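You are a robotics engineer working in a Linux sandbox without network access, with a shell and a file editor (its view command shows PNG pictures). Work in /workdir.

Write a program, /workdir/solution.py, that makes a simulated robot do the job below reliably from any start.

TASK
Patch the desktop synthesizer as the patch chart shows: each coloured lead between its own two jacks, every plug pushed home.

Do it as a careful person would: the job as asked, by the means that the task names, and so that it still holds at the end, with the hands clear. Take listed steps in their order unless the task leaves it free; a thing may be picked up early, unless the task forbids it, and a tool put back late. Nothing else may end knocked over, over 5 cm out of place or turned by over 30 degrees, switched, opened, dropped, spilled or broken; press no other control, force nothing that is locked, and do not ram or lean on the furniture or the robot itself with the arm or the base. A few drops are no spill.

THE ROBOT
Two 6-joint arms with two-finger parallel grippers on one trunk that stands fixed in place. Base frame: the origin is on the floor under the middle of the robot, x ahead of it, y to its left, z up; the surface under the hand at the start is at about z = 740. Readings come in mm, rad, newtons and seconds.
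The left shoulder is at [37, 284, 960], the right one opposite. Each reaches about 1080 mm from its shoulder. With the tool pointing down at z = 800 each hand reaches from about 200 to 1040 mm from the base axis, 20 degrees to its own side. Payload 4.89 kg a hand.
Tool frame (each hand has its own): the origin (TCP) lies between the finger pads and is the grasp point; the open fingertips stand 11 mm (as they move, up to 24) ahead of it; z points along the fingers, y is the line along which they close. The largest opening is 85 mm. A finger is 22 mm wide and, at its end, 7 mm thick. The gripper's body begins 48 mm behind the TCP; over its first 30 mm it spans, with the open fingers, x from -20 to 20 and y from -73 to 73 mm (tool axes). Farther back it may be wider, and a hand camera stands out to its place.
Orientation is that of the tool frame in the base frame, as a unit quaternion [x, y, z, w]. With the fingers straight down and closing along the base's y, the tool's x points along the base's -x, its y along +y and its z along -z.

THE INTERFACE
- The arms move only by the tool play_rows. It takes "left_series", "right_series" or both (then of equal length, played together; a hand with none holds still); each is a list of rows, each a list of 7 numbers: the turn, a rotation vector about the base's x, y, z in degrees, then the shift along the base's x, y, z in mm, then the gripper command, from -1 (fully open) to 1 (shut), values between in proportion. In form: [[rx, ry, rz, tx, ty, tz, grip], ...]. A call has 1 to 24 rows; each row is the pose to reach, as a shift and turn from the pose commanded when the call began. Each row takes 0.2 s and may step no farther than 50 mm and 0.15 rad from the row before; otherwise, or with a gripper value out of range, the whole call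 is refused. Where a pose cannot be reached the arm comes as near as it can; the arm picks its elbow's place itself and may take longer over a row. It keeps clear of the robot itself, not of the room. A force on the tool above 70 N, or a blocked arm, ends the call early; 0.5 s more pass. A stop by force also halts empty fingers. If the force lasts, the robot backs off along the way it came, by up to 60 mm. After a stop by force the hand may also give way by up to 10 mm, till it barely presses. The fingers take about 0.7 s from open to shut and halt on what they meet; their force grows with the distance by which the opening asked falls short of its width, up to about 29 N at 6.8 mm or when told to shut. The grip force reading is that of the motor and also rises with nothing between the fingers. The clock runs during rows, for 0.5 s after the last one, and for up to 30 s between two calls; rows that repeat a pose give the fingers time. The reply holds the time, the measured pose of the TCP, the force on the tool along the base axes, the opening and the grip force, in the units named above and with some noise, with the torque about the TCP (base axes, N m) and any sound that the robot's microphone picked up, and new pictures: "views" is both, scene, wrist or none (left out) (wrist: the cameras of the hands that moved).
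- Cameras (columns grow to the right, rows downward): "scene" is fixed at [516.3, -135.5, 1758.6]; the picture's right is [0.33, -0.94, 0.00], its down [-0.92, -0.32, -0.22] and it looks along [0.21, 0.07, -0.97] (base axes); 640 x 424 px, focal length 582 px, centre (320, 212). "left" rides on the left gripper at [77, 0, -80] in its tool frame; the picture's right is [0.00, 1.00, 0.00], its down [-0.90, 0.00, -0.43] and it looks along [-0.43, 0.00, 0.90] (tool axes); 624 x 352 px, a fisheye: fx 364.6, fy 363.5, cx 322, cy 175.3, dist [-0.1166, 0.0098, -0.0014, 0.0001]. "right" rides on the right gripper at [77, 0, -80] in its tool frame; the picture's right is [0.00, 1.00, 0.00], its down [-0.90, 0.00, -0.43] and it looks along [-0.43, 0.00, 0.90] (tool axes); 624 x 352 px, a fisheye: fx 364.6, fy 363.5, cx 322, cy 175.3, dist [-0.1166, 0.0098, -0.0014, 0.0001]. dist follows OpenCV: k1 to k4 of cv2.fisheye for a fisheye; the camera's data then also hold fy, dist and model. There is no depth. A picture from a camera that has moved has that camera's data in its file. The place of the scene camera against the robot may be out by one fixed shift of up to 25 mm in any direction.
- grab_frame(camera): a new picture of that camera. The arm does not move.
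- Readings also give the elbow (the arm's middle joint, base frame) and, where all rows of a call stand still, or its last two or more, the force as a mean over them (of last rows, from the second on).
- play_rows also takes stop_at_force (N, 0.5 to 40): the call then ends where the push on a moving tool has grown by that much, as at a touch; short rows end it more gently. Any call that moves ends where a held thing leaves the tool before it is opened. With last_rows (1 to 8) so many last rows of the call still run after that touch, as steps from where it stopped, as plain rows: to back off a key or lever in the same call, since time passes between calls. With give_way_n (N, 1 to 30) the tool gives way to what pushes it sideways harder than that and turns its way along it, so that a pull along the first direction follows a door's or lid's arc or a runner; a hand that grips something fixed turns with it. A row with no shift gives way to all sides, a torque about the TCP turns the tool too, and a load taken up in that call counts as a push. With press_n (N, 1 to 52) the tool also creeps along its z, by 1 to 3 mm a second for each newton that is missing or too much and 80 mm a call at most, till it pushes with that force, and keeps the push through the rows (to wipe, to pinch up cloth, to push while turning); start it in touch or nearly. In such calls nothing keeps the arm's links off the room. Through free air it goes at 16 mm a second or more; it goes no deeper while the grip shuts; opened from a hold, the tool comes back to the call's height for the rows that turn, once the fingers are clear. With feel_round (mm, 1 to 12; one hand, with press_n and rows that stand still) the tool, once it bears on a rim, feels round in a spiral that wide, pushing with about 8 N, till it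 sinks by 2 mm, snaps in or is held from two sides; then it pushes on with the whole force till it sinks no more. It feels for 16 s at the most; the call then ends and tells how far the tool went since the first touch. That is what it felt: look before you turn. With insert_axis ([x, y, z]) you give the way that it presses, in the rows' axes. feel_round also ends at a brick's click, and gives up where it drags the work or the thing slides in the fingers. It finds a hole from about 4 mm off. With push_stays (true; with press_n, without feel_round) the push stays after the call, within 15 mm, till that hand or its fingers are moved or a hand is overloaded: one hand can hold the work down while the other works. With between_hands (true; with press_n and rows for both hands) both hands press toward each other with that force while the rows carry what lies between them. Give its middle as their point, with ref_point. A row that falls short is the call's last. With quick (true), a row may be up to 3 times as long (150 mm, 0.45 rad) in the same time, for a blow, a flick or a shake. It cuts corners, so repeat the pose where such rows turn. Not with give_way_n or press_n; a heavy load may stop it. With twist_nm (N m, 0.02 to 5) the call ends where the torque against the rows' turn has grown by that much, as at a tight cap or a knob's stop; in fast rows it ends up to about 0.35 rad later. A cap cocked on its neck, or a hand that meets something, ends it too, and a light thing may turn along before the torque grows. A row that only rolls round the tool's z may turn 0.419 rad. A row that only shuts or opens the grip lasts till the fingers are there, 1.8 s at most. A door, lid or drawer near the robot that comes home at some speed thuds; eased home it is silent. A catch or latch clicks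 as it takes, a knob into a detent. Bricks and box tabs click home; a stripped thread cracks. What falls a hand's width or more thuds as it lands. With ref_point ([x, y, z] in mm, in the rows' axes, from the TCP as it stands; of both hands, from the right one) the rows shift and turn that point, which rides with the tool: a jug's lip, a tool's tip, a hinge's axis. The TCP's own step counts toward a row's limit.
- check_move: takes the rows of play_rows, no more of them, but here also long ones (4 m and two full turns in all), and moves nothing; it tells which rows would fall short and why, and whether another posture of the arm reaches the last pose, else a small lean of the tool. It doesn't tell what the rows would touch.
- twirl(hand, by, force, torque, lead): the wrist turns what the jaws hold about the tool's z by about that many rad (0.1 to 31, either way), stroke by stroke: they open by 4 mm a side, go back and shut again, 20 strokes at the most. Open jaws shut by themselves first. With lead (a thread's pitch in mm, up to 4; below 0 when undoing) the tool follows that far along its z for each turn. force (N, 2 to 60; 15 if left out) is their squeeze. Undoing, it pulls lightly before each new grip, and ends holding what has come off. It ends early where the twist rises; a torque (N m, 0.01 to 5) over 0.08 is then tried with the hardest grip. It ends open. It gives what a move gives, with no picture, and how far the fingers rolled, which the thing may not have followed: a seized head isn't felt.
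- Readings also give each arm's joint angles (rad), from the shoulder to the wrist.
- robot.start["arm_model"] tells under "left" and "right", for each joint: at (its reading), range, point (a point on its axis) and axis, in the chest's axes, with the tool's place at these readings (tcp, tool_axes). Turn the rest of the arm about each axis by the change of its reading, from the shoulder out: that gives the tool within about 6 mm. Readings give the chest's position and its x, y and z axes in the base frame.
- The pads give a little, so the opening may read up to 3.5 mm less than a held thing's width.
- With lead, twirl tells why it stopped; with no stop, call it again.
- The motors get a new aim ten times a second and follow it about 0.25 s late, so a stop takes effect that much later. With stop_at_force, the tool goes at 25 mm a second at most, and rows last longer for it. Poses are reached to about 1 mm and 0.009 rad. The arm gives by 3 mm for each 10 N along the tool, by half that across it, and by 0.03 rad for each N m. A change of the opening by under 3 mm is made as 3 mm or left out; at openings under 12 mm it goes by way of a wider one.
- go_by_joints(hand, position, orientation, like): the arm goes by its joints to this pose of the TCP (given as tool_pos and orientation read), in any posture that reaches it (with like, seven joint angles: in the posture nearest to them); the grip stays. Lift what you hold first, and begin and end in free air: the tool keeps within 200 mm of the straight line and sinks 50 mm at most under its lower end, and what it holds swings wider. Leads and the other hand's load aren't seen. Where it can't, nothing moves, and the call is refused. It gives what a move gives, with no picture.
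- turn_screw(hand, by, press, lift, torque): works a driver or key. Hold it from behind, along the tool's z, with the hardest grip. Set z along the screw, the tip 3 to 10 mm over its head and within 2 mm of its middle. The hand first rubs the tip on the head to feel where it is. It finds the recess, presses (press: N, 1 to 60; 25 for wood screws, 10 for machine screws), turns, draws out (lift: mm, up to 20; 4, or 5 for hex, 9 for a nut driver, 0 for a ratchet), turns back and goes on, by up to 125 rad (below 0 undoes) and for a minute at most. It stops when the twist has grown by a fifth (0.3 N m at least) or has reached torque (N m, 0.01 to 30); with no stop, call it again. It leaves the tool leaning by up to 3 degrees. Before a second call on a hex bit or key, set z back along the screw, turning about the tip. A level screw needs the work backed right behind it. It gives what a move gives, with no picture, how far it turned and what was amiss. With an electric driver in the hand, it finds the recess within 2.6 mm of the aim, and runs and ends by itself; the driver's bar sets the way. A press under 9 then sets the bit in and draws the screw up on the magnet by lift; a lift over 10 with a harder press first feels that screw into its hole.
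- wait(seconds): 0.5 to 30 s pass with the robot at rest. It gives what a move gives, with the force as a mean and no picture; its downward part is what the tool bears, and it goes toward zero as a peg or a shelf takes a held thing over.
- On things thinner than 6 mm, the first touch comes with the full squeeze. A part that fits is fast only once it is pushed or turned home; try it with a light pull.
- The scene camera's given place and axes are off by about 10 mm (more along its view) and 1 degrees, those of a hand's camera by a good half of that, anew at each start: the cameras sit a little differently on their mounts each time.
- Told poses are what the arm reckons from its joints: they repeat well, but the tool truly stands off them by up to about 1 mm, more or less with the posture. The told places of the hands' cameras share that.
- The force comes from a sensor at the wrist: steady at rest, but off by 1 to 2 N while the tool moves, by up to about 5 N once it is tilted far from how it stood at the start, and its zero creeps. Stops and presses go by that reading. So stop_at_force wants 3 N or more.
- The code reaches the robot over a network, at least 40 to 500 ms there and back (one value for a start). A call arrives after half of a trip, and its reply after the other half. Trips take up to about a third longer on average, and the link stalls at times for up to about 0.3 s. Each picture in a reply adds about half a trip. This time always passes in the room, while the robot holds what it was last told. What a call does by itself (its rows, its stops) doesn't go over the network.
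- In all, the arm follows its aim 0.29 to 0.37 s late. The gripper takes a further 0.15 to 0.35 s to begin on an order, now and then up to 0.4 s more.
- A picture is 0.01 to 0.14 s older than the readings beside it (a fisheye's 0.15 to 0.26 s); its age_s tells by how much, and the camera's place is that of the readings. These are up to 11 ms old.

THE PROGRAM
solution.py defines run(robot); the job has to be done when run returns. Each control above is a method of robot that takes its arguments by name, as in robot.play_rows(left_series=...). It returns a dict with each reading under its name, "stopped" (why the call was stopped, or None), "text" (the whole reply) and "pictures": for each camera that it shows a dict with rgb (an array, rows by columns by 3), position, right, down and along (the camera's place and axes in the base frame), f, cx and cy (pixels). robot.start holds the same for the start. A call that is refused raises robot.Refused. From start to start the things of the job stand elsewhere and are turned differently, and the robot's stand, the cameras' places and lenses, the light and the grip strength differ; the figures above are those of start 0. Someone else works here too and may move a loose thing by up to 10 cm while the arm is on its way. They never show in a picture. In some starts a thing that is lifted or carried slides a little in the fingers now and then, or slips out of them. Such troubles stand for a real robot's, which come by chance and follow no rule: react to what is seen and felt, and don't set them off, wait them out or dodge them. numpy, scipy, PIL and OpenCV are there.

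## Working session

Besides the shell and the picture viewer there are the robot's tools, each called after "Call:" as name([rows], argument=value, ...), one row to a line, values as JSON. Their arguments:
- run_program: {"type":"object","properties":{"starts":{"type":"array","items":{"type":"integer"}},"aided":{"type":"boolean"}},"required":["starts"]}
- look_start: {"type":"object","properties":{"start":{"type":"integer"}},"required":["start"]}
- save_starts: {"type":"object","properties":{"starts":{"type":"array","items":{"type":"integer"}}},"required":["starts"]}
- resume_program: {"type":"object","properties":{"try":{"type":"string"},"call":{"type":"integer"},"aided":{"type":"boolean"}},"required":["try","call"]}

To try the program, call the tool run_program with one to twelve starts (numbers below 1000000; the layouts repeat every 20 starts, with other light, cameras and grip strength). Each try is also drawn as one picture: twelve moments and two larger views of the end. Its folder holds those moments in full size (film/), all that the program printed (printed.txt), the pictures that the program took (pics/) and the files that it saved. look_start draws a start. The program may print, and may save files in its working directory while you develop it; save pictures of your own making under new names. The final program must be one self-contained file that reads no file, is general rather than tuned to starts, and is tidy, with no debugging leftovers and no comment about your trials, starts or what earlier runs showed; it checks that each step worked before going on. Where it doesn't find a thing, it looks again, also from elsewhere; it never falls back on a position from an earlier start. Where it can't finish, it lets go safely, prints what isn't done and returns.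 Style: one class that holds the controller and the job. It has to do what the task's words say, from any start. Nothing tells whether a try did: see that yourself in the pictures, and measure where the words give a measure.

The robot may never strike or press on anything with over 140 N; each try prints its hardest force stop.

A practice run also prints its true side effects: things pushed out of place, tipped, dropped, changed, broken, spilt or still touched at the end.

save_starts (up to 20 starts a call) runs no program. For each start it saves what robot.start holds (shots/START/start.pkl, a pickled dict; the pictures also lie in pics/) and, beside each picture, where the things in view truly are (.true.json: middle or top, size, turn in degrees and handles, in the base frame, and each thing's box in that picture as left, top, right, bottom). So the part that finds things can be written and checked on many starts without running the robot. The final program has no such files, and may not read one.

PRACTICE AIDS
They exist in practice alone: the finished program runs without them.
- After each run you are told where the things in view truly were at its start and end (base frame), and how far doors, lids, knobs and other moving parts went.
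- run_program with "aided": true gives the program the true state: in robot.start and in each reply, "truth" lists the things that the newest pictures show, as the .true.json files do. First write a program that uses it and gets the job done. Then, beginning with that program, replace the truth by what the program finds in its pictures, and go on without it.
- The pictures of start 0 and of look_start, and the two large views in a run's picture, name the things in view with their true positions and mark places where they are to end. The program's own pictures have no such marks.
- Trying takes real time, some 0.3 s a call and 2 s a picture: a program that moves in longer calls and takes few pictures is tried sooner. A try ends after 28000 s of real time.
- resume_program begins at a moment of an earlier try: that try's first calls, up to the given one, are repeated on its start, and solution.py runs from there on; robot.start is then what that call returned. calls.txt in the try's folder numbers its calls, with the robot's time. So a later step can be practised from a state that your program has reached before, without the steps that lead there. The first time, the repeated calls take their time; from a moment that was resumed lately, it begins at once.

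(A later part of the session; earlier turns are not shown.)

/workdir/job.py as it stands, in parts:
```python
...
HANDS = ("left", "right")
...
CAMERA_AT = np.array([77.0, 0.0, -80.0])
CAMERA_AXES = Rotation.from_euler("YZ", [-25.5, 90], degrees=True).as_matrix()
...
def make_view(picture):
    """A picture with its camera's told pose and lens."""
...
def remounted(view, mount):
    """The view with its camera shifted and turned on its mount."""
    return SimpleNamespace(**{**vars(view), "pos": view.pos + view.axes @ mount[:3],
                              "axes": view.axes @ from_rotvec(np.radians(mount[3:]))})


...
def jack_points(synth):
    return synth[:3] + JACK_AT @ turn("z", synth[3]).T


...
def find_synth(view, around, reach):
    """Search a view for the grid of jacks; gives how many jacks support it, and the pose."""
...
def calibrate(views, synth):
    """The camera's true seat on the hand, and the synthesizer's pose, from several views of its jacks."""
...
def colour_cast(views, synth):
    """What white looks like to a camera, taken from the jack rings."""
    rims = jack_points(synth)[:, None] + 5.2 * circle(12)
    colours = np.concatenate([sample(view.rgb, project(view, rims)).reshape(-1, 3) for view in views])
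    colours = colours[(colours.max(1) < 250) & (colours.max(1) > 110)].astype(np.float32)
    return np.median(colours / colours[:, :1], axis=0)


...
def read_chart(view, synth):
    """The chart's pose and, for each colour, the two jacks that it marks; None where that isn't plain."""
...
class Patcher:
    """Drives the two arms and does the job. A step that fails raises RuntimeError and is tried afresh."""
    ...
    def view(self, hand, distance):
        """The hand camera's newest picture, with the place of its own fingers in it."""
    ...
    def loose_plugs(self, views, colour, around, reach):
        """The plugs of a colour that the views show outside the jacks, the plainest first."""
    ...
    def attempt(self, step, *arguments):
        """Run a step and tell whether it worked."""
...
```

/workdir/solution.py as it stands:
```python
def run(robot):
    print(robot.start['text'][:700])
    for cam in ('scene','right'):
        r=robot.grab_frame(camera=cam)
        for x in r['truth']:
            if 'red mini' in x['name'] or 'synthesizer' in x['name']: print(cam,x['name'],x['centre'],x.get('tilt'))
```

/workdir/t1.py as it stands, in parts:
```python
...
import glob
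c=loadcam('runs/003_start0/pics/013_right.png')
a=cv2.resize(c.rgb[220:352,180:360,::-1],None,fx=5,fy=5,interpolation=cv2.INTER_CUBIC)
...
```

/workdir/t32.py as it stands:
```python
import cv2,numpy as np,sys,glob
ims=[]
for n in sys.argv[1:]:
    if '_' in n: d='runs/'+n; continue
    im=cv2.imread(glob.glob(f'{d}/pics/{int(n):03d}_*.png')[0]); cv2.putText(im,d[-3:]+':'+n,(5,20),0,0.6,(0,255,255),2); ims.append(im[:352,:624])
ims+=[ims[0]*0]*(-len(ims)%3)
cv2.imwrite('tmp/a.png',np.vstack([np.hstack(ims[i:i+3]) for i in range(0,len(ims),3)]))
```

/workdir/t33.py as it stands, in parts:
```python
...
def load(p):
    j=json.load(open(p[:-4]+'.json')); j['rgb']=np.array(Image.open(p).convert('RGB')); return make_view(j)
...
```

Call:
resume_program(try="035_start186", call=66, aided=true)

```text
start 186: the program ran to its end; ended at 229 s after 2 calls; force stops 0; side effects: none; picture: runs/036_start186/film.png
truly, at the start (base frame, mm): red synth lead middle [823.0, -274.0, 742.0]; red mini plug middle [707.0, -253.0, 746.0], turned 91.0 degrees; red mini plug middle [708.0, -293.0, 746.0], turned 91.0 degrees; blue synth lead middle [827.0, 200.0, 745.0]; blue mini plug middle [741.0, 279.0, 746.0], turned 62.0 degrees; blue mini plug middle [715.0, 247.0, 746.0], turned 58.0 degrees; yellow synth lead middle [723.0, -367.0, 742.0]; yellow mini plug middle [626.0, -297.0, 746.0], turned 64.0 degrees; yellow mini plug middle [608.0, -333.0, 746.0], turned 64.0 degrees; green synth lead middle [816.0, 160.0, 745.0]; green mini plug middle [698.0, 187.0, 746.0], turned 80.0 degrees; green mini plug middle [699.0, 151.0, 746.0], turned 80.0 degrees; white synth lead middle [712.0, 293.0, 742.0]; white mini plug middle [617.0, 306.0, 746.0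], turned 58.0 degrees; white mini plug middle [596.0, 272.0, 746.0], turned 58.0 degrees; valve middle [611.0, 470.0, 791.0], turned -90.0 degrees
truly, at the end (base frame, mm): red synth lead middle [797.0, -28.0, 821.0]; red mini plug middle [705.0, -105.0, 796.0], turned 122.0 degrees; red mini plug middle [730.0, 45.0, 800.0], turned 80.0 degrees; blue synth lead middle [827.0, 200.0, 745.0]; blue mini plug middle [741.0, 279.0, 746.0], turned 62.0 degrees; blue mini plug middle [715.0, 247.0, 746.0], turned 58.0 degrees; yellow synth lead middle [723.0, -367.0, 742.0]; yellow mini plug middle [626.0, -297.0, 746.0], turned 64.0 degrees; yellow mini plug middle [608.0, -333.0, 746.0], turned 64.0 degrees; green synth lead middle [816.0, 160.0, 745.0]; green mini plug middle [698.0, 187.0, 746.0], turned 80.0 degrees; green mini plug middle [699.0, 151.0, 746.0], turned 80.0 degrees; white synth lead middle [712.0, 293.0, 742.0]; white mini plug middle [617.0, 306.0, 746.0], turned 58.0 degrees; white mini plug middle [596.0, 272.0, 746.0], turned 58.0 degrees; desktop synthesizer middle [738.0, -40.0, 772.0], turned -93.0 degrees
clock: 227.8
left_tool_pos: [450.0, 469.6, 1069.8]
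left_orientation: [0.003, 1.0, 0.001, 0.001]
left_contact_force: [0.6, -1.0, -0.6]
left_ft_torque: [0.14, 0.06, 0.0]
left_opening: 85.1
left_grip_force: 0.1
left_joint angles: [-0.473, -0.283, 0.0, 1.998, 1.719, 1.571, -0.48]
left_elbow: [-43.0, 360.1, 1368.0]
right_tool_pos: [659.5, 48.7, 1031.6]
right_orientation: [0.022, 0.924, -0.01, 0.382]
right_contact_force: [0.1, 0.9, 0.5]
right_ft_torque: [-0.09, 0.06, -0.14]
right_opening: 24.4
right_grip_force: 0.0
right_joint angles: [0.628, 0.504, 0.0, 1.573, 2.738, 2.03, 0.515]
right_elbow: [222.2, -293.1, 1331.9]
right joints allow a turn about the tool's z of: [2.443, -3.491]
chest position: 
scene red mini plug [705.0, -105.0, 796.0] 90
scene red mini plug [730.0, 45.0, 800.0] 1
scene desktop synthesizer [738.0, -40.0, 772.0] 0
right red mini plug [705.0, -105.0, 796.0] 90
right red mini plug [730.0, 45.0, 800.0] 1
right desktop synthesizer [738.0, -40.0, 772.0] 0
```

```bash
cd /workdir && cp tmp/final_v11.py solution.py; cat t29.py; python3 t32.py 035_start186 332 333 335 336 337 338 406 407 408
```

```text
import sys,glob,pickle,numpy as np,cv2
from job import *
# usage: run colour views... : truth history and montage
d='runs/'+sys.argv[1]; col=sys.argv[2]; last=None
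for f in sorted(glob.glob(d+'/views/*.pkl')):
    v=pickle.load(open(f,'rb'))
    T=[(tuple(int(c) for c in x['centre'])) for x in v.truth if x['name'].startswith(col)]
    if T and T!=last and (last is None or len(T)>=len(last) or not set(T)<=set(last)): print(f[-7:-4],v.call,T); last=T
ims=[]
for n in sys.argv[3:]:
    v=pickle.load(open(d+'/views/%03d.pkl'%int(n),'rb')); im=v.rgb[...,::-1].copy(); cv2.putText(im,n,(5,20),0,0.6,(0,255,255),2); ims.append(im)
if ims:
    ims+=[ims[0]*0]*(-len(ims)%3)
    cv2.imwrite('tmp/a.png',np.vstack([np.hstack(ims[i:i+3]) for i in range(0,len(ims),3)]))
```

View /workdir/tmp/a.png

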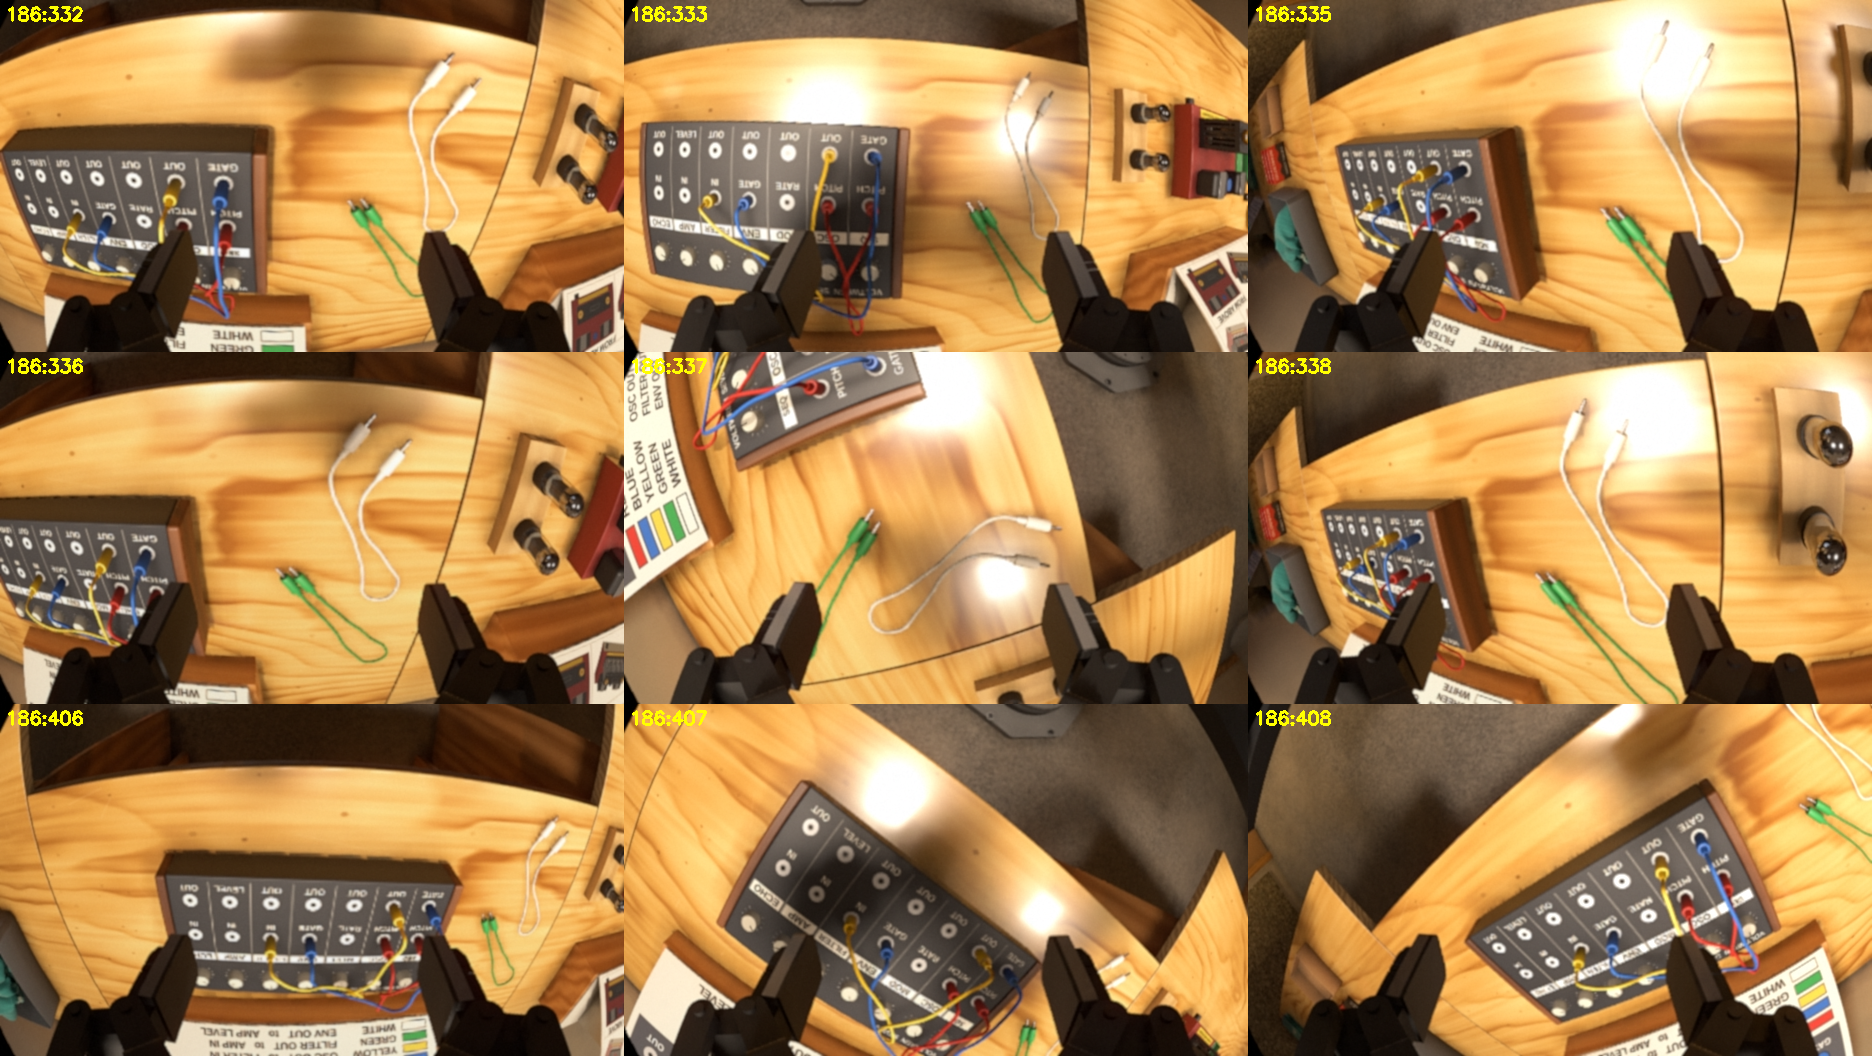

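```bash
cd /workdir && cat > off.py <<'EOF'
"""rebuild a Patcher from the saved pictures of a clean run"""
import json,glob,pickle,numpy as np,cv2
import job
from job import *
np.set_printoptions(precision=2, suppress=True, linewidth=200)
def pic(run,n):
    f=glob.glob(f'runs/{run}/pics/{n:03d}_*.png')[0]; d=json.load(open(f[:-4]+'.json')); d['rgb']=cv2.imread(f)[...,::-1].copy()
    return f.split('_')[-1][:-4],d
def nums(run): return sorted(int(f.split('/')[-1][:3]) for f in glob.glob(f'runs/{run}/pics/*.png') if '/000_' not in f)
class Off(Patcher):
    def __init__(s,run,loud=True):
        super().__init__(SimpleNamespace(start=pickle.load(open('shots/0/start.pkl','rb')))); s.run=run; s.loud=loud
        N=nums(run); first=make_view(pic(run,N[0])[1])
        synth=find_synth(first,np.array([*(first.pos+260*first.axes[:,2])[:2],790.]),(200,300))[1]
        for h in HANDS:
            ns=[n for n in N if pic(run,n)[0]==h][:4]; V=[make_view(pic(run,n)[1]) for n in ns]
            m,sy,good=calibrate(V,synth); s.mount[h]=m; synth=sy; s.cast[h]=colour_cast([remounted(v,m) for v in V],sy)
        s.synth=synth
        s.chart,s.patch=read_chart(s.v(N[4],340),synth)
    def v(s,n,distance=330,opening=85):
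        h,d=pic(s.run,n); t=make_view(d); ax=t.axes@CAMERA_AXES.T
        s.readings.update({'pictures':{h:d},h+'_tool_pos':t.pos-ax@CAMERA_AT,h+'_orientation':Rotation.from_matrix(ax).as_quat(),h+'_opening':opening})
        return s.view(h,distance)
    def note(s,*w):
        if s.loud: print(*map(fmt,w))
def fmt(w):
    if isinstance(w,SimpleNamespace) and hasattr(w,'score'): return 'mid %s head %.0f el %.1f sc %.2f %s'%(w.middle.round(1),np.degrees(np.arctan2(w.pin[1],w.pin[0]))%360,np.degrees(np.arcsin(w.pin[2])),w.score,w.scores)
    return str(w)
EOF
cat > t36.py <<'EOF'
from off import *
O=Off('035_start186'); print(O.synth,O.chart,O.patch)
O.plugged={j for c in ('red','blue','yellow') for j in O.patch[c]}
for tri in ((332,333,335),(336,337,338),(350,351,352),(361,362,363),(376,377,378),(391,392,393),(406,407,408)):
    print(tri); r=O.loose_plugs([O.v(n) for n in tri],'green',np.array([700,240,740.]),(230,260)); print(len(r))
EOF
python3 t36.py
```

```text
Traceback (most recent call last):
  File "/workdir/t36.py", line 2, in <module>
    O=Off('035_start186'); print(O.synth,O.chart,O.patch)
  File "/workdir/off.py", line 19, in __init__
    s.chart,s.patch=read_chart(s.v(N[4],340),synth)
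    ^^^^^^^^^^^^^^^
TypeError: cannot unpack non-iterable NoneType object
```

```bash
cd /workdir && python3 - <<'EOF'
s=open('off.py').read()
old=s[s.index("        N=nums(run); first"):s.index("    def v(s,n")]
new='''        N=nums(run); ch=next(n for n in N if pic(run,n)[1]['along'][2]>-0.45)
        L=[n for n in N if n<ch][-4:]; R=[n for n in N if pic(run,n)[0]=='right'][:4]
        first=make_view(pic(run,L[0])[1])
        synth=find_synth(first,np.array([*(first.pos+260*first.axes[:,2])[:2],790.]),(200,300))[1]
        for h,ns in zip(HANDS,(L,R)):
            V=[make_view(pic(run,n)[1]) for n in ns]
            m,sy,good=calibrate(V,synth); s.mount[h]=m; synth=sy; s.cast[h]=colour_cast([remounted(v,m) for v in V],sy)
            if not good: print('calibration not good',h,ns)
        s.synth=synth
        s.chart,s.patch=next(filter(None,(read_chart(s.v(n,340),synth) for n in N if ch<=n<R[0])))
'''
open('off.py','w').write(s.replace(old,new))
EOF
python3 t36.py; python3 t32.py 035_start186 2 4 5 7 8 10
```

```text
[738.11 -39.48 789.63  -2.77] [902.59 -49.32  -0.18] {'red': [0, 2], 'blue': [1, 6], 'yellow': [3, 8], 'green': [9, 10], 'white': [7, 11]}
(332, 333, 335)
  candidate green mid [759.  223.9 745.9] head 242 el 0.0 sc 0.58 [0.57 0.58 0.56]
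0
(336, 337, 338)
  candidate green mid [759.3 223.5 745.9] head 242 el 0.0 sc 0.59 [0.59 0.57 0.58]
0
(350, 351, 352)
  candidate green mid [759.  225.  745.9] head 245 el 0.0 sc 0.59 [0.58 0.58 0.57]
0
(361, 362, 363)
  candidate green mid [749.9 220.4 757.8] head 240 el 17.4 sc 0.60 [0.57 0.   0.59]
0
(376, 377, 378)
  candidate green mid [750.2 221.1 757.4] head 240 el 17.2 sc 0.59 [0.57 0.   0.59]
0
(391, 392, 393)
  candidate green mid [751.1 221.4 756.7] head 241 el 15.9 sc 0.60 [0.58 0.   0.59]
0
(406, 407, 408)
  candidate green mid [751.2 221.  756.4] head 240 el 16.8 sc 0.59 [0.58 0.   0.59]
0
```

```bash
cd /workdir && ls runs/035_start189/pics/*.png | sed 's/.*\///; s/_left.png/L/; s/_right.png/R/' | tr '\n' ' '; echo; ls runs/035_start153/pics/*.png | sed 's/.*\///; s/_left.png/L/; s/_right.png/R/' | tr '\n' ' '; cat dataset.py | head -40; grep -l "loose_plugs" t*.py
```

```text
000L 000R 000_scene.png 002L 004L 005L 007L 008L 011R 013R 014R 016R 017R 019R 020R 024L 025L 027L 030R 031R 033R 034R 036R 037R 061R 089R 090R 091R 095L 096L 099L 112L 138L 139L 140L 141L 142L 144L 145L 146L 165L 192L 193L 194L 195L 197L 198L 205R 209L 210L 211L 212L 213L 215L 222R 226L 227L 228L 229L 230L 232L 248L 249L 250L 251L 252L 253L 255L 257L 265L 293R 294R 295R 296R 297R 298R 307R 332R 333R 334R 335R 336R 337R 349R 377L 378L 379L 380L 381L 384L 403L 428L 429L 430L 431L 432L 434L 447L 477L 478L 479L 480L 481L 482L 483L 486L 493R 496L 497L 498L 499L 500L 501L 502L 503L 507R 510L 511L 512L 513L 514L 515L 516L 517L 524R 528L 529L 530L 531L 532L 533L 534L 535L 549L 550L 551L 552L 553L 554L 555L 556L 557L 560R 561R 562R 566L 567L 568L 569L 571L 579R 582L 583L 584L 585L 586L 587L 589L 590L 591L 594R 595R 596R 599L 600L 601L 602L 604L 613R 616L 617L 618L 619L 620L 621L 622L 624L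 634R 638L 639L 640L 641L 642L 644L 666L 699L 700L 701L 702L 703L 705L 706L 707L 708L 710L 719L 754L 755L 756L 757L 
000L 000R 000_scene.png 002L 004L 005L 007L 008L 011R 013R 014R 016R 017R 019R 020R 024L 025L 027L 030R 031R 033R 034R 036R 037R 059R 086R 087R 089R 090R 091R 093R 106R 134L 135L 136L 138L 139L 140L 151L 153L 154L 155L 156L 157L 159L 160L 167L 168L 169L 170L 171L 172L 174L 175L 176L 194L 218L 219L 220L 221L 222L 224L 226L 235L 264R 265R 266R 267R 269R 270R 271R 279R 305R 306R 307R 308R 309R 310R 322R 349L 350L 351L 352L 354L 355L 356L 357L 375L 403L 404L 405L 406L 408L 411L 421L 446L 447L 448L 449L 451L 452L 453L 454L 459L 460L 461L 462L 463L 464L 465L 467L 468L 473L 474L 475L 476L 477L 478L 479L 480L 481L 492L 493L 494L 495L 496L 497L 498L 499L 504L 505L 506L 507L 508L 510L 511L 512L 520L 546L 547L 548L 549L 550L 552L 562L 590R 591R 592R 593R from base import *
import pickle,glob,time
def survey(run):
    log=pickle.load(open(run+'/log.pkl','rb')); out={}
    truth=[t for t in log[0][1]['truth']]
    for h,sl in (('right',log[1:5]),('left',log[6:10])):
        views=[make_view(h,r['pictures'][h]) for _,r in sl]
        n,sy=find_synth(views[0],np.array([720,0,790.]),(300,500))
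        mount,sy,k,e=calibrate(views[:3],sy)
        lv=[log[i][1]['pictures'][h] for i in ((5,7,8) if h=='right' else (0,2,3))]
        out[h]=dict(mount=mount,synth=sy,k=k,e=e,chart=remounted(views[3],mount),panel=[remounted(v,mount) for v in views[:3]],leads=[remounted(make_view(h,p),mount) for p in lv])
    out['truth']=truth
    return out
if __name__=='__main__':
    D={}
    for run in sorted(glob.glob('runs/008_*')):
        t=time.time(); o=D[run]=survey(run)
        for h in HANDS: print(run,h,o[h]['mount'].round(2),o[h]['synth'].round(2),o[h]['k'],round(o[h]['e'],2),round(time.time()-t,1))
    pickle.dump(D,open('tmp/survey.pkl','wb'))
t17.py
t36.py
```

View /workdir/runs/035_start189/film.png

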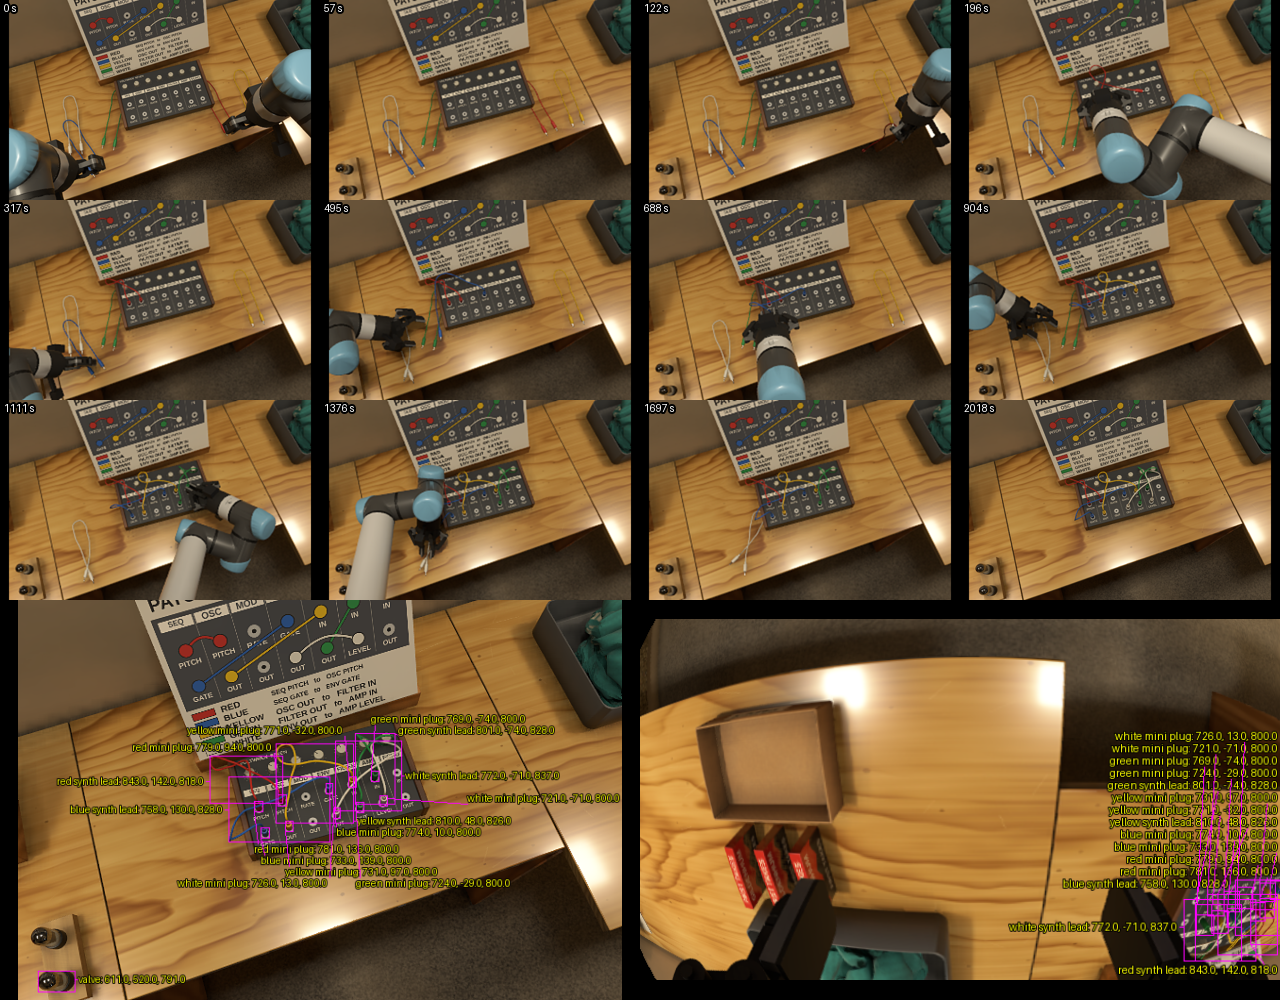

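```bash
cd /workdir && python3 t32.py 035_start189 483 486 503 517 535 557 571 591 604 624 644 035_start153 454 468 481 499
```

```text
(no output)
```

View /workdir/tmp/a.png

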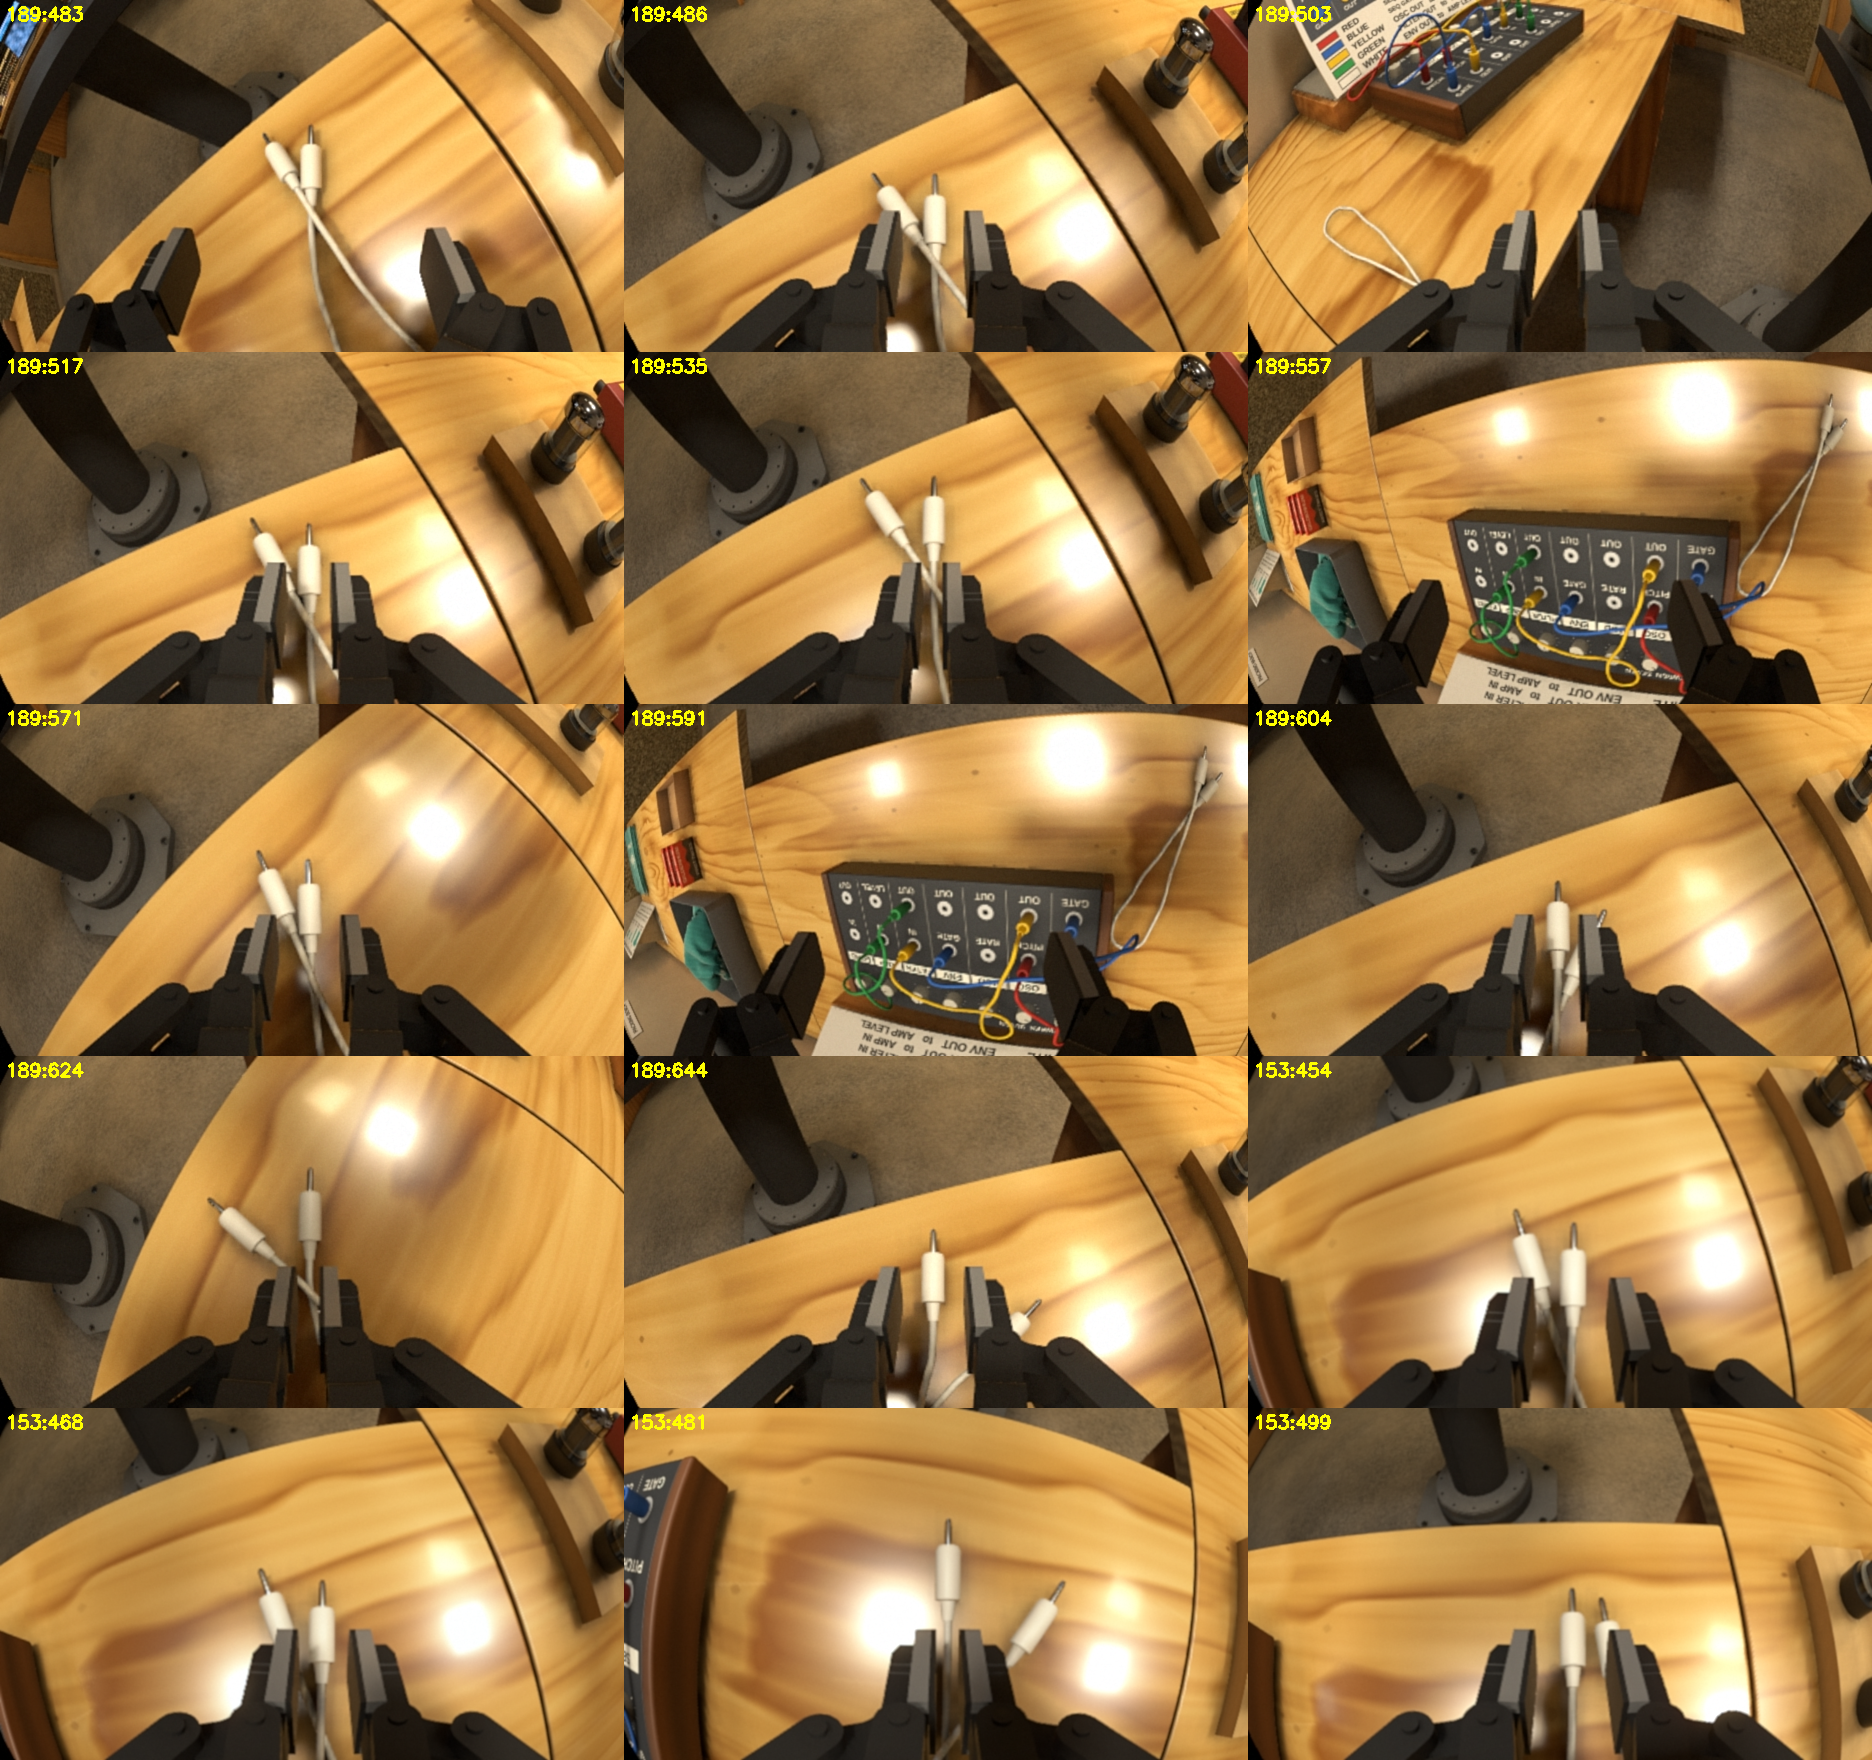

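```bash
cd /workdir && tail -2 runs/035_start186/calls.txt; python3 - <<'EOF'
from off import *
O=Off('035_start186',False)
pickle.dump({k:getattr(O,k) for k in ('mount','cast','synth','chart','patch')},open('tmp/state186.pkl','wb'))
EOF
cat job.py > solution.py; cat >> solution.py <<'EOF'
import pickle
def run(robot):
    D=Patcher(robot); vars(D).update(pickle.load(open('/workdir/tmp/state186.pkl','rb')))
    D.plugged=set(sum(D.patch.values(),[]))
    r=robot.grab_frame(camera='scene')
    for x in r['truth']:
        if 'mini' in x['name'] or 'synthesizer' in x['name']: print(x['name'][:3],x['centre'][2],x.get('tilt'),end='; ')
    print([x for x in r['truth'] if 'red mini' in x['name']][-1])
    m=jack_points(D.synth)[2]
    for d in ([-0.8,-0.5,0.35],[-0.9,0.35,0.35],[-0.6,-0.7,0.5]):
        D.attempt(D.look,'left',m,150,d)
        print([(x['centre'][2],x['tilt']) for x in D.readings['truth'] if 'red mini' in x['name']])
EOF
python3 -c "import solution"
```

```text
593 1904.2 s play_rows
594 1906.8 s play_rows
```

Call:
resume_program(try="035_start186", call=594, aided=true)

```text
start 186: the program ran to its end; ended at 1919 s after 4 calls; force stops 0; side effects: none; picture: runs/037_start186/film.png
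truly, at the start (base frame, mm): red synth lead middle [823.0, -274.0, 742.0]; red mini plug middle [707.0, -253.0, 746.0], turned 91.0 degrees; red mini plug middle [708.0, -293.0, 746.0], turned 91.0 degrees; blue synth lead middle [827.0, 200.0, 745.0]; blue mini plug middle [741.0, 279.0, 746.0], turned 62.0 degrees; blue mini plug middle [715.0, 247.0, 746.0], turned 58.0 degrees; yellow synth lead middle [723.0, -367.0, 742.0]; yellow mini plug middle [626.0, -297.0, 746.0], turned 64.0 degrees; yellow mini plug middle [608.0, -333.0, 746.0], turned 64.0 degrees; green synth lead middle [816.0, 160.0, 745.0]; green mini plug middle [698.0, 187.0, 746.0], turned 80.0 degrees; green mini plug middle [699.0, 151.0, 746.0], turned 80.0 degrees; white synth lead middle [712.0, 293.0, 742.0]; white mini plug middle [617.0, 306.0, 746.0], turned 58.0 degrees; white mini plug middle [596.0, 272.0, 746.0], turned 58.0 degrees; valve middle [611.0, 470.0, 791.0], turned -90.0 degrees
truly, at the end (base frame, mm): red synth lead middle [802.0, 63.0, 813.0]; red mini plug middle [732.0, 87.0, 800.0], turned 5.0 degrees; red mini plug middle [730.0, 45.0, 801.0], turned 84.0 degrees; blue synth lead middle [777.0, 37.0, 826.0]; blue mini plug middle [684.0, 89.0, 800.0], turned 113.0 degrees; blue mini plug middle [726.0, -39.0, 800.0], turned 102.0 degrees; yellow synth lead middle [763.0, 3.0, 823.0]; yellow mini plug middle [682.0, 47.0, 800.0], turned -27.0 degrees; yellow mini plug middle [724.0, -81.0, 800.0], turned 87.0 degrees; green synth lead middle [851.0, 290.0, 743.0]; green mini plug middle [746.0, 240.0, 746.0], turned 126.0 degrees; green mini plug middle [759.0, 212.0, 746.0], turned 124.0 degrees; white synth lead middle [643.0, -24.0, 791.0]; white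 mini plug middle [683.0, -115.0, 798.0], turned 165.0 degrees; white mini plug middle [678.0, -37.0, 800.0], turned 88.0 degrees; desktop synthesizer middle [738.0, -40.0, 772.0], turned -93.0 degrees
red 800.0 0; red 801.0 0; blu 800.0 0; blu 800.0 0; yel 800.0 0; yel 800.0 0; gre 746.0 90; gre 746.0 90; whi 798.0 74; whi 800.0 0; {'name': 'red mini plug', 'centre': [730.0, 45.0, 801.0], 'size': [12.0, 12.0, 48.0], 'yaw': 84.0, 'tilt': 0, 'foot_top_z': [777.0, 825.0]}
[(800.0, 0), (801.0, 0)]
[(800.0, 0), (801.0, 0)]
[(800.0, 0), (801.0, 0)]
```

```bash
cd /workdir && ls runs/037_start186/pics; python3 - <<'EOF'
import cv2,glob,numpy as np
P=sorted(glob.glob('runs/037_start186/pics/*_left.png'))[-3:]
cv2.imwrite('tmp/a.png',np.hstack([cv2.resize(cv2.imread(p)[76:276,212:432][::-1,::-1],None,fx=3,fy=3,interpolation=cv2.INTER_CUBIC) for p in P]))
EOF
awk '$1>=66 && $1<=135' runs/035_start186/calls.txt | tr '\n' ';' | sed 's/ s play_rows//g'; python3 - <<'EOF'
import json,glob
for f in sorted(glob.glob('/workdir/runs/035_start186/pics/*.json'))[25:72]:
    d=json.load(open(f)); print(f[-14:-5],d['position'],end='; ')
EOF
```

```text
660_scene.json
660_scene.png
661_left.json
661_left.png
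662_left.json
662_left.png
663_left.json
663_left.png
66 227.8;67 230.6;68 233.9;69 237.6;70 243.7;71 247.7;72 252.2;73 254.3;74 256.2;75 258.7;76 261.0;77 267.3;78 273.6;79 274.9;80 282.7;81 285.0;82 287.5;83 289.9;84 292.0;85 293.4;86 295.4;87 296.8;88 298.4;89 300.3;90 301.9;91 303.4;92 305.6;93 307.3;94 309.0;95 310.9;96 312.6;97 314.3;98 316.2;99 317.9;100 319.6;101 321.6;102 323.3;103 325.3;104 327.1;105 329.4;106 331.2;107 334.1;108 342.5;109 346.2;110 348.9;111 352.3;112 355.5;113 359.2;114 365.9;115 370.9;116 375.4;117 379.4;118 383.8;119 386.8;120 389.0;121 391.2;122 393.7;123 396.0;124 404.1;125 412.1;126 420.4;127 421.8;128 425.0;129 428.7;130 431.1;131 434.5;132 442.4;133 450.3;134 456.0;135 458.1;060_right [599.2, 51.0, 864.3]; 091_right [519.1, -64.3, 1065.4]; 092_right [673.5, -3.8, 1109.8]; 093_right [607.1, -245.7, 1073.4]; 094_right [722.5, -187.1, 965.1]; 096_right [619.7, -17.2, 939.6]; 097_right [710.6, -101.5, 963.9]; 109_right [600.7, 92.7, 851.4]; /142_left [545.4, 227.9, 1016.4]; /143_left [699.7, 167.8, 1061.1]; /144_left [633.0, 409.2, 1024.9]; /145_left [627.1, 161.6, 890.5]; /147_left [735.2, 327.7, 917.1]; /148_left [576.2, 215.0, 870.4]; /149_left [746.9, 186.9, 924.9]; /151_left [745.3, 229.7, 914.1]; /170_left [596.1, -32.4, 865.0]; /198_left [490.5, 200.5, 1017.0]; /199_left [645.0, 139.6, 1061.3]; /200_left [578.3, 381.2, 1024.9]; /201_left [520.5, 155.5, 925.6]; /202_left [753.7, 289.4, 908.2]; /203_left [539.2, 233.8, 824.6]; /204_left [654.6, 156.6, 920.1]; /207_left [722.2, 217.6, 913.1]; /217_left [553.7, 95.8, 865.4]; 247_right [434.1, -282.5, 1016.4]; 248_right [588.3, -222.4, 1060.3]; 249_right [521.4, -463.2, 1024.5]; 250_right [529.6, -423.8, 892.2]; 251_right [620.2, -247.3, 914.3]; 252_right [651.9, -354.3, 911.4]; 261_right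 [594.5, -75.7, 875.2]; 286_right [443.5, -264.8, 1016.3]; 287_right [598.5, -204.5, 1060.0]; 289_right [531.3, -446.1, 1024.4]; 290_right [638.1, -346.1, 915.8]; 291_right [526.9, -181.9, 889.4]; 292_right [573.8, -376.4, 893.4]; 293_right [706.5, -297.6, 911.3]; 294_right [609.0, -271.1, 912.7]; 306_right [551.3, 52.7, 851.5]; /332_left [516.6, 135.0, 1016.8]; /333_left [665.0, 55.3, 1123.5]; /335_left [605.3, 315.4, 1024.6]; /336_left [502.7, 206.4, 1011.3]; /337_left [657.3, 146.4, 1054.7]; 
```

View /workdir/tmp/a.png

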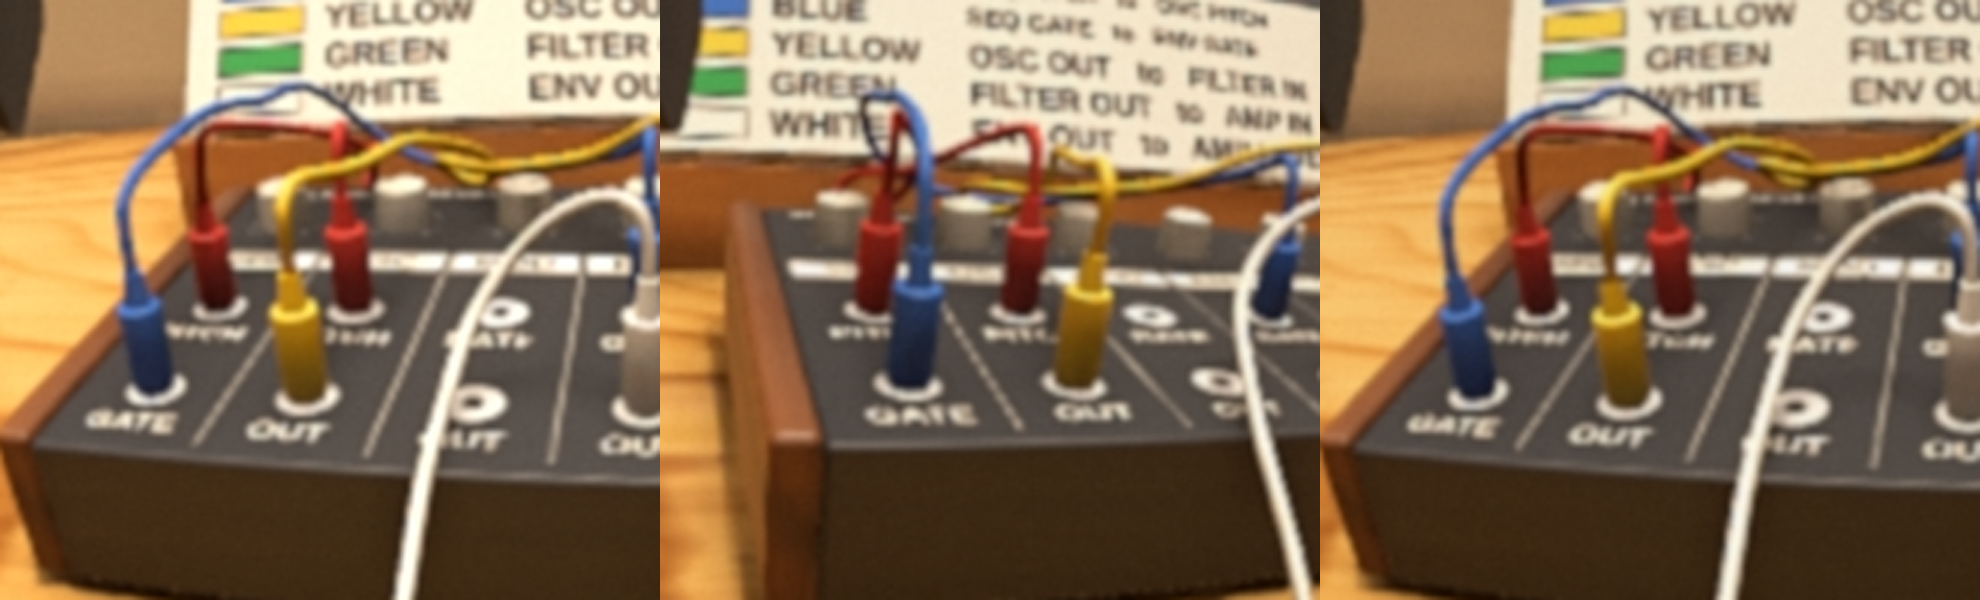

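```bash
cd /workdir && cat > solution.py <<'EOF'
def run(robot):
    r=robot.grab_frame(camera='scene')
    print([(x['name'][:3],x['centre'],x['tilt']) for x in r['truth'] if 'mini' in x['name'] and x['centre'][2]>790])
EOF
awk '$1>=135 && $1<=305' runs/035_start186/calls.txt | tr '\n' ';' | sed 's/ s play_rows//g'
```

```text
135 458.1;136 460.3;137 462.4;138 463.8;139 465.7;140 467.4;141 468.9;142 470.8;143 472.4;144 474.0;145 476.2;146 478.0;147 479.8;148 481.5;149 483.2;150 485.0;151 486.8;152 488.7;153 490.5;154 492.4;155 494.1;156 496.4;157 498.1;158 501.3;159 508.8;160 511.8;161 515.9;162 520.1;163 526.8;164 530.9;165 535.3;166 539.8;167 545.9;168 549.5;169 551.5;170 553.6;171 556.4;172 558.7;173 567.1;174 573.4;175 579.3;176 581.6;177 583.3;178 585.5;179 587.6;180 589.0;181 590.9;182 592.4;183 593.9;184 595.8;185 597.4;186 599.1;187 601.1;188 602.8;189 604.1;190 606.2;191 608.0;192 609.7;193 611.4;194 613.2;195 615.1;196 616.8;197 618.9;198 620.6;199 622.8;200 624.5;201 628.2;202 635.7;203 638.7;204 641.5;205 644.6;206 647.4;207 651.0;208 658.9;209 663.0;210 667.3;211 669.4;212 671.3;213 673.7;214 676.0;215 682.6;216 689.3;217 691.4;218 694.1;219 696.3;220 698.4;221 699.8;222 701.8;223 703.3;224 704.8;225 706.7;226 708.3;227 709.9;228 712.0;229 713.8;230 715.5;231 717.2;232 719.0;233 720.8;234 722.8;235 724.6;236 726.6;237 728.3;238 730.9;239 732.8;240 736.4;241 743.5;242 746.7;243 749.6;244 753.2;245 759.7;246 763.9;247 768.2;248 772.1;249 775.6;250 777.6;251 779.6;252 781.9;253 784.2;254 792.1;255 799.9;256 802.1;257 803.5;258 811.2;259 818.0;260 820.6;261 822.9;262 825.1;263 826.4;264 828.3;265 829.8;266 831.4;267 833.3;268 834.8;269 836.3;270 838.5;271 840.2;272 842.0;273 843.8;274 845.5;275 847.5;276 849.3;277 851.2;278 852.9;279 855.2;280 856.9;281 859.8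;282 868.5;283 872.1;284 874.9;285 878.6;286 881.9;287 885.5;288 889.4;289 893.6;290 898.0;291 902.8;292 906.2;293 910.6;294 913.8;295 916.5;296 919.6;297 922.5;298 926.1;299 929.0;300 931.6;301 936.3;302 940.0;303 944.1;304 948.5;305 952.0;
```

Call:
resume_program(try="035_start186", call=108, aided=true)

```text
start 186: the program ran to its end; ended at 343 s after 1 calls; force stops 0; side effects: none; picture: runs/038_start186/film.png
truly, at the start (base frame, mm): red synth lead middle [823.0, -274.0, 742.0]; red mini plug middle [707.0, -253.0, 746.0], turned 91.0 degrees; red mini plug middle [708.0, -293.0, 746.0], turned 91.0 degrees; blue synth lead middle [827.0, 200.0, 745.0]; blue mini plug middle [741.0, 279.0, 746.0], turned 62.0 degrees; blue mini plug middle [715.0, 247.0, 746.0], turned 58.0 degrees; yellow synth lead middle [723.0, -367.0, 742.0]; yellow mini plug middle [626.0, -297.0, 746.0], turned 64.0 degrees; yellow mini plug middle [608.0, -333.0, 746.0], turned 64.0 degrees; green synth lead middle [816.0, 160.0, 745.0]; green mini plug middle [698.0, 187.0, 746.0], turned 80.0 degrees; green mini plug middle [699.0, 151.0, 746.0], turned 80.0 degrees; white synth lead middle [712.0, 293.0, 742.0]; white mini plug middle [617.0, 306.0, 746.0], turned 58.0 degrees; white mini plug middle [596.0, 272.0, 746.0], turned 58.0 degrees; valve middle [611.0, 470.0, 791.0], turned -90.0 degrees
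truly, at the end (base frame, mm): red synth lead middle [802.0, 32.0, 814.0]; red mini plug middle [740.0, 68.0, 811.0], turned -25.0 degrees; red mini plug middle [730.0, 45.0, 801.0], turned 81.0 degrees; blue synth lead middle [827.0, 200.0, 745.0]; blue mini plug middle [741.0, 279.0, 746.0], turned 62.0 degrees; blue mini plug middle [715.0, 247.0, 746.0], turned 58.0 degrees; yellow synth lead middle [723.0, -367.0, 742.0]; yellow mini plug middle [626.0, -297.0, 746.0], turned 64.0 degrees; yellow mini plug middle [608.0, -333.0, 746.0], turned 64.0 degrees; green synth lead middle [816.0, 160.0, 745.0]; green mini plug middle [698.0, 187.0, 746.0], turned 80.0 degrees; green mini plug middle [699.0, 151.0, 746.0], turned 80.0 degrees; white synth lead middle [712.0, 293.0, 742.0]; white mini plug middle [617.0, 306.0, 746.0], turned 58.0 degrees; white mini plug middle [596.0, 272.0, 746.0], turned 58.0 degrees; brass thumb nut middle [626.0, 647.0, 905.0], turned -90.0 degrees
[('red', [740.0, 68.0, 811.0], 32), ('red', [730.0, 45.0, 801.0], 0)]
```

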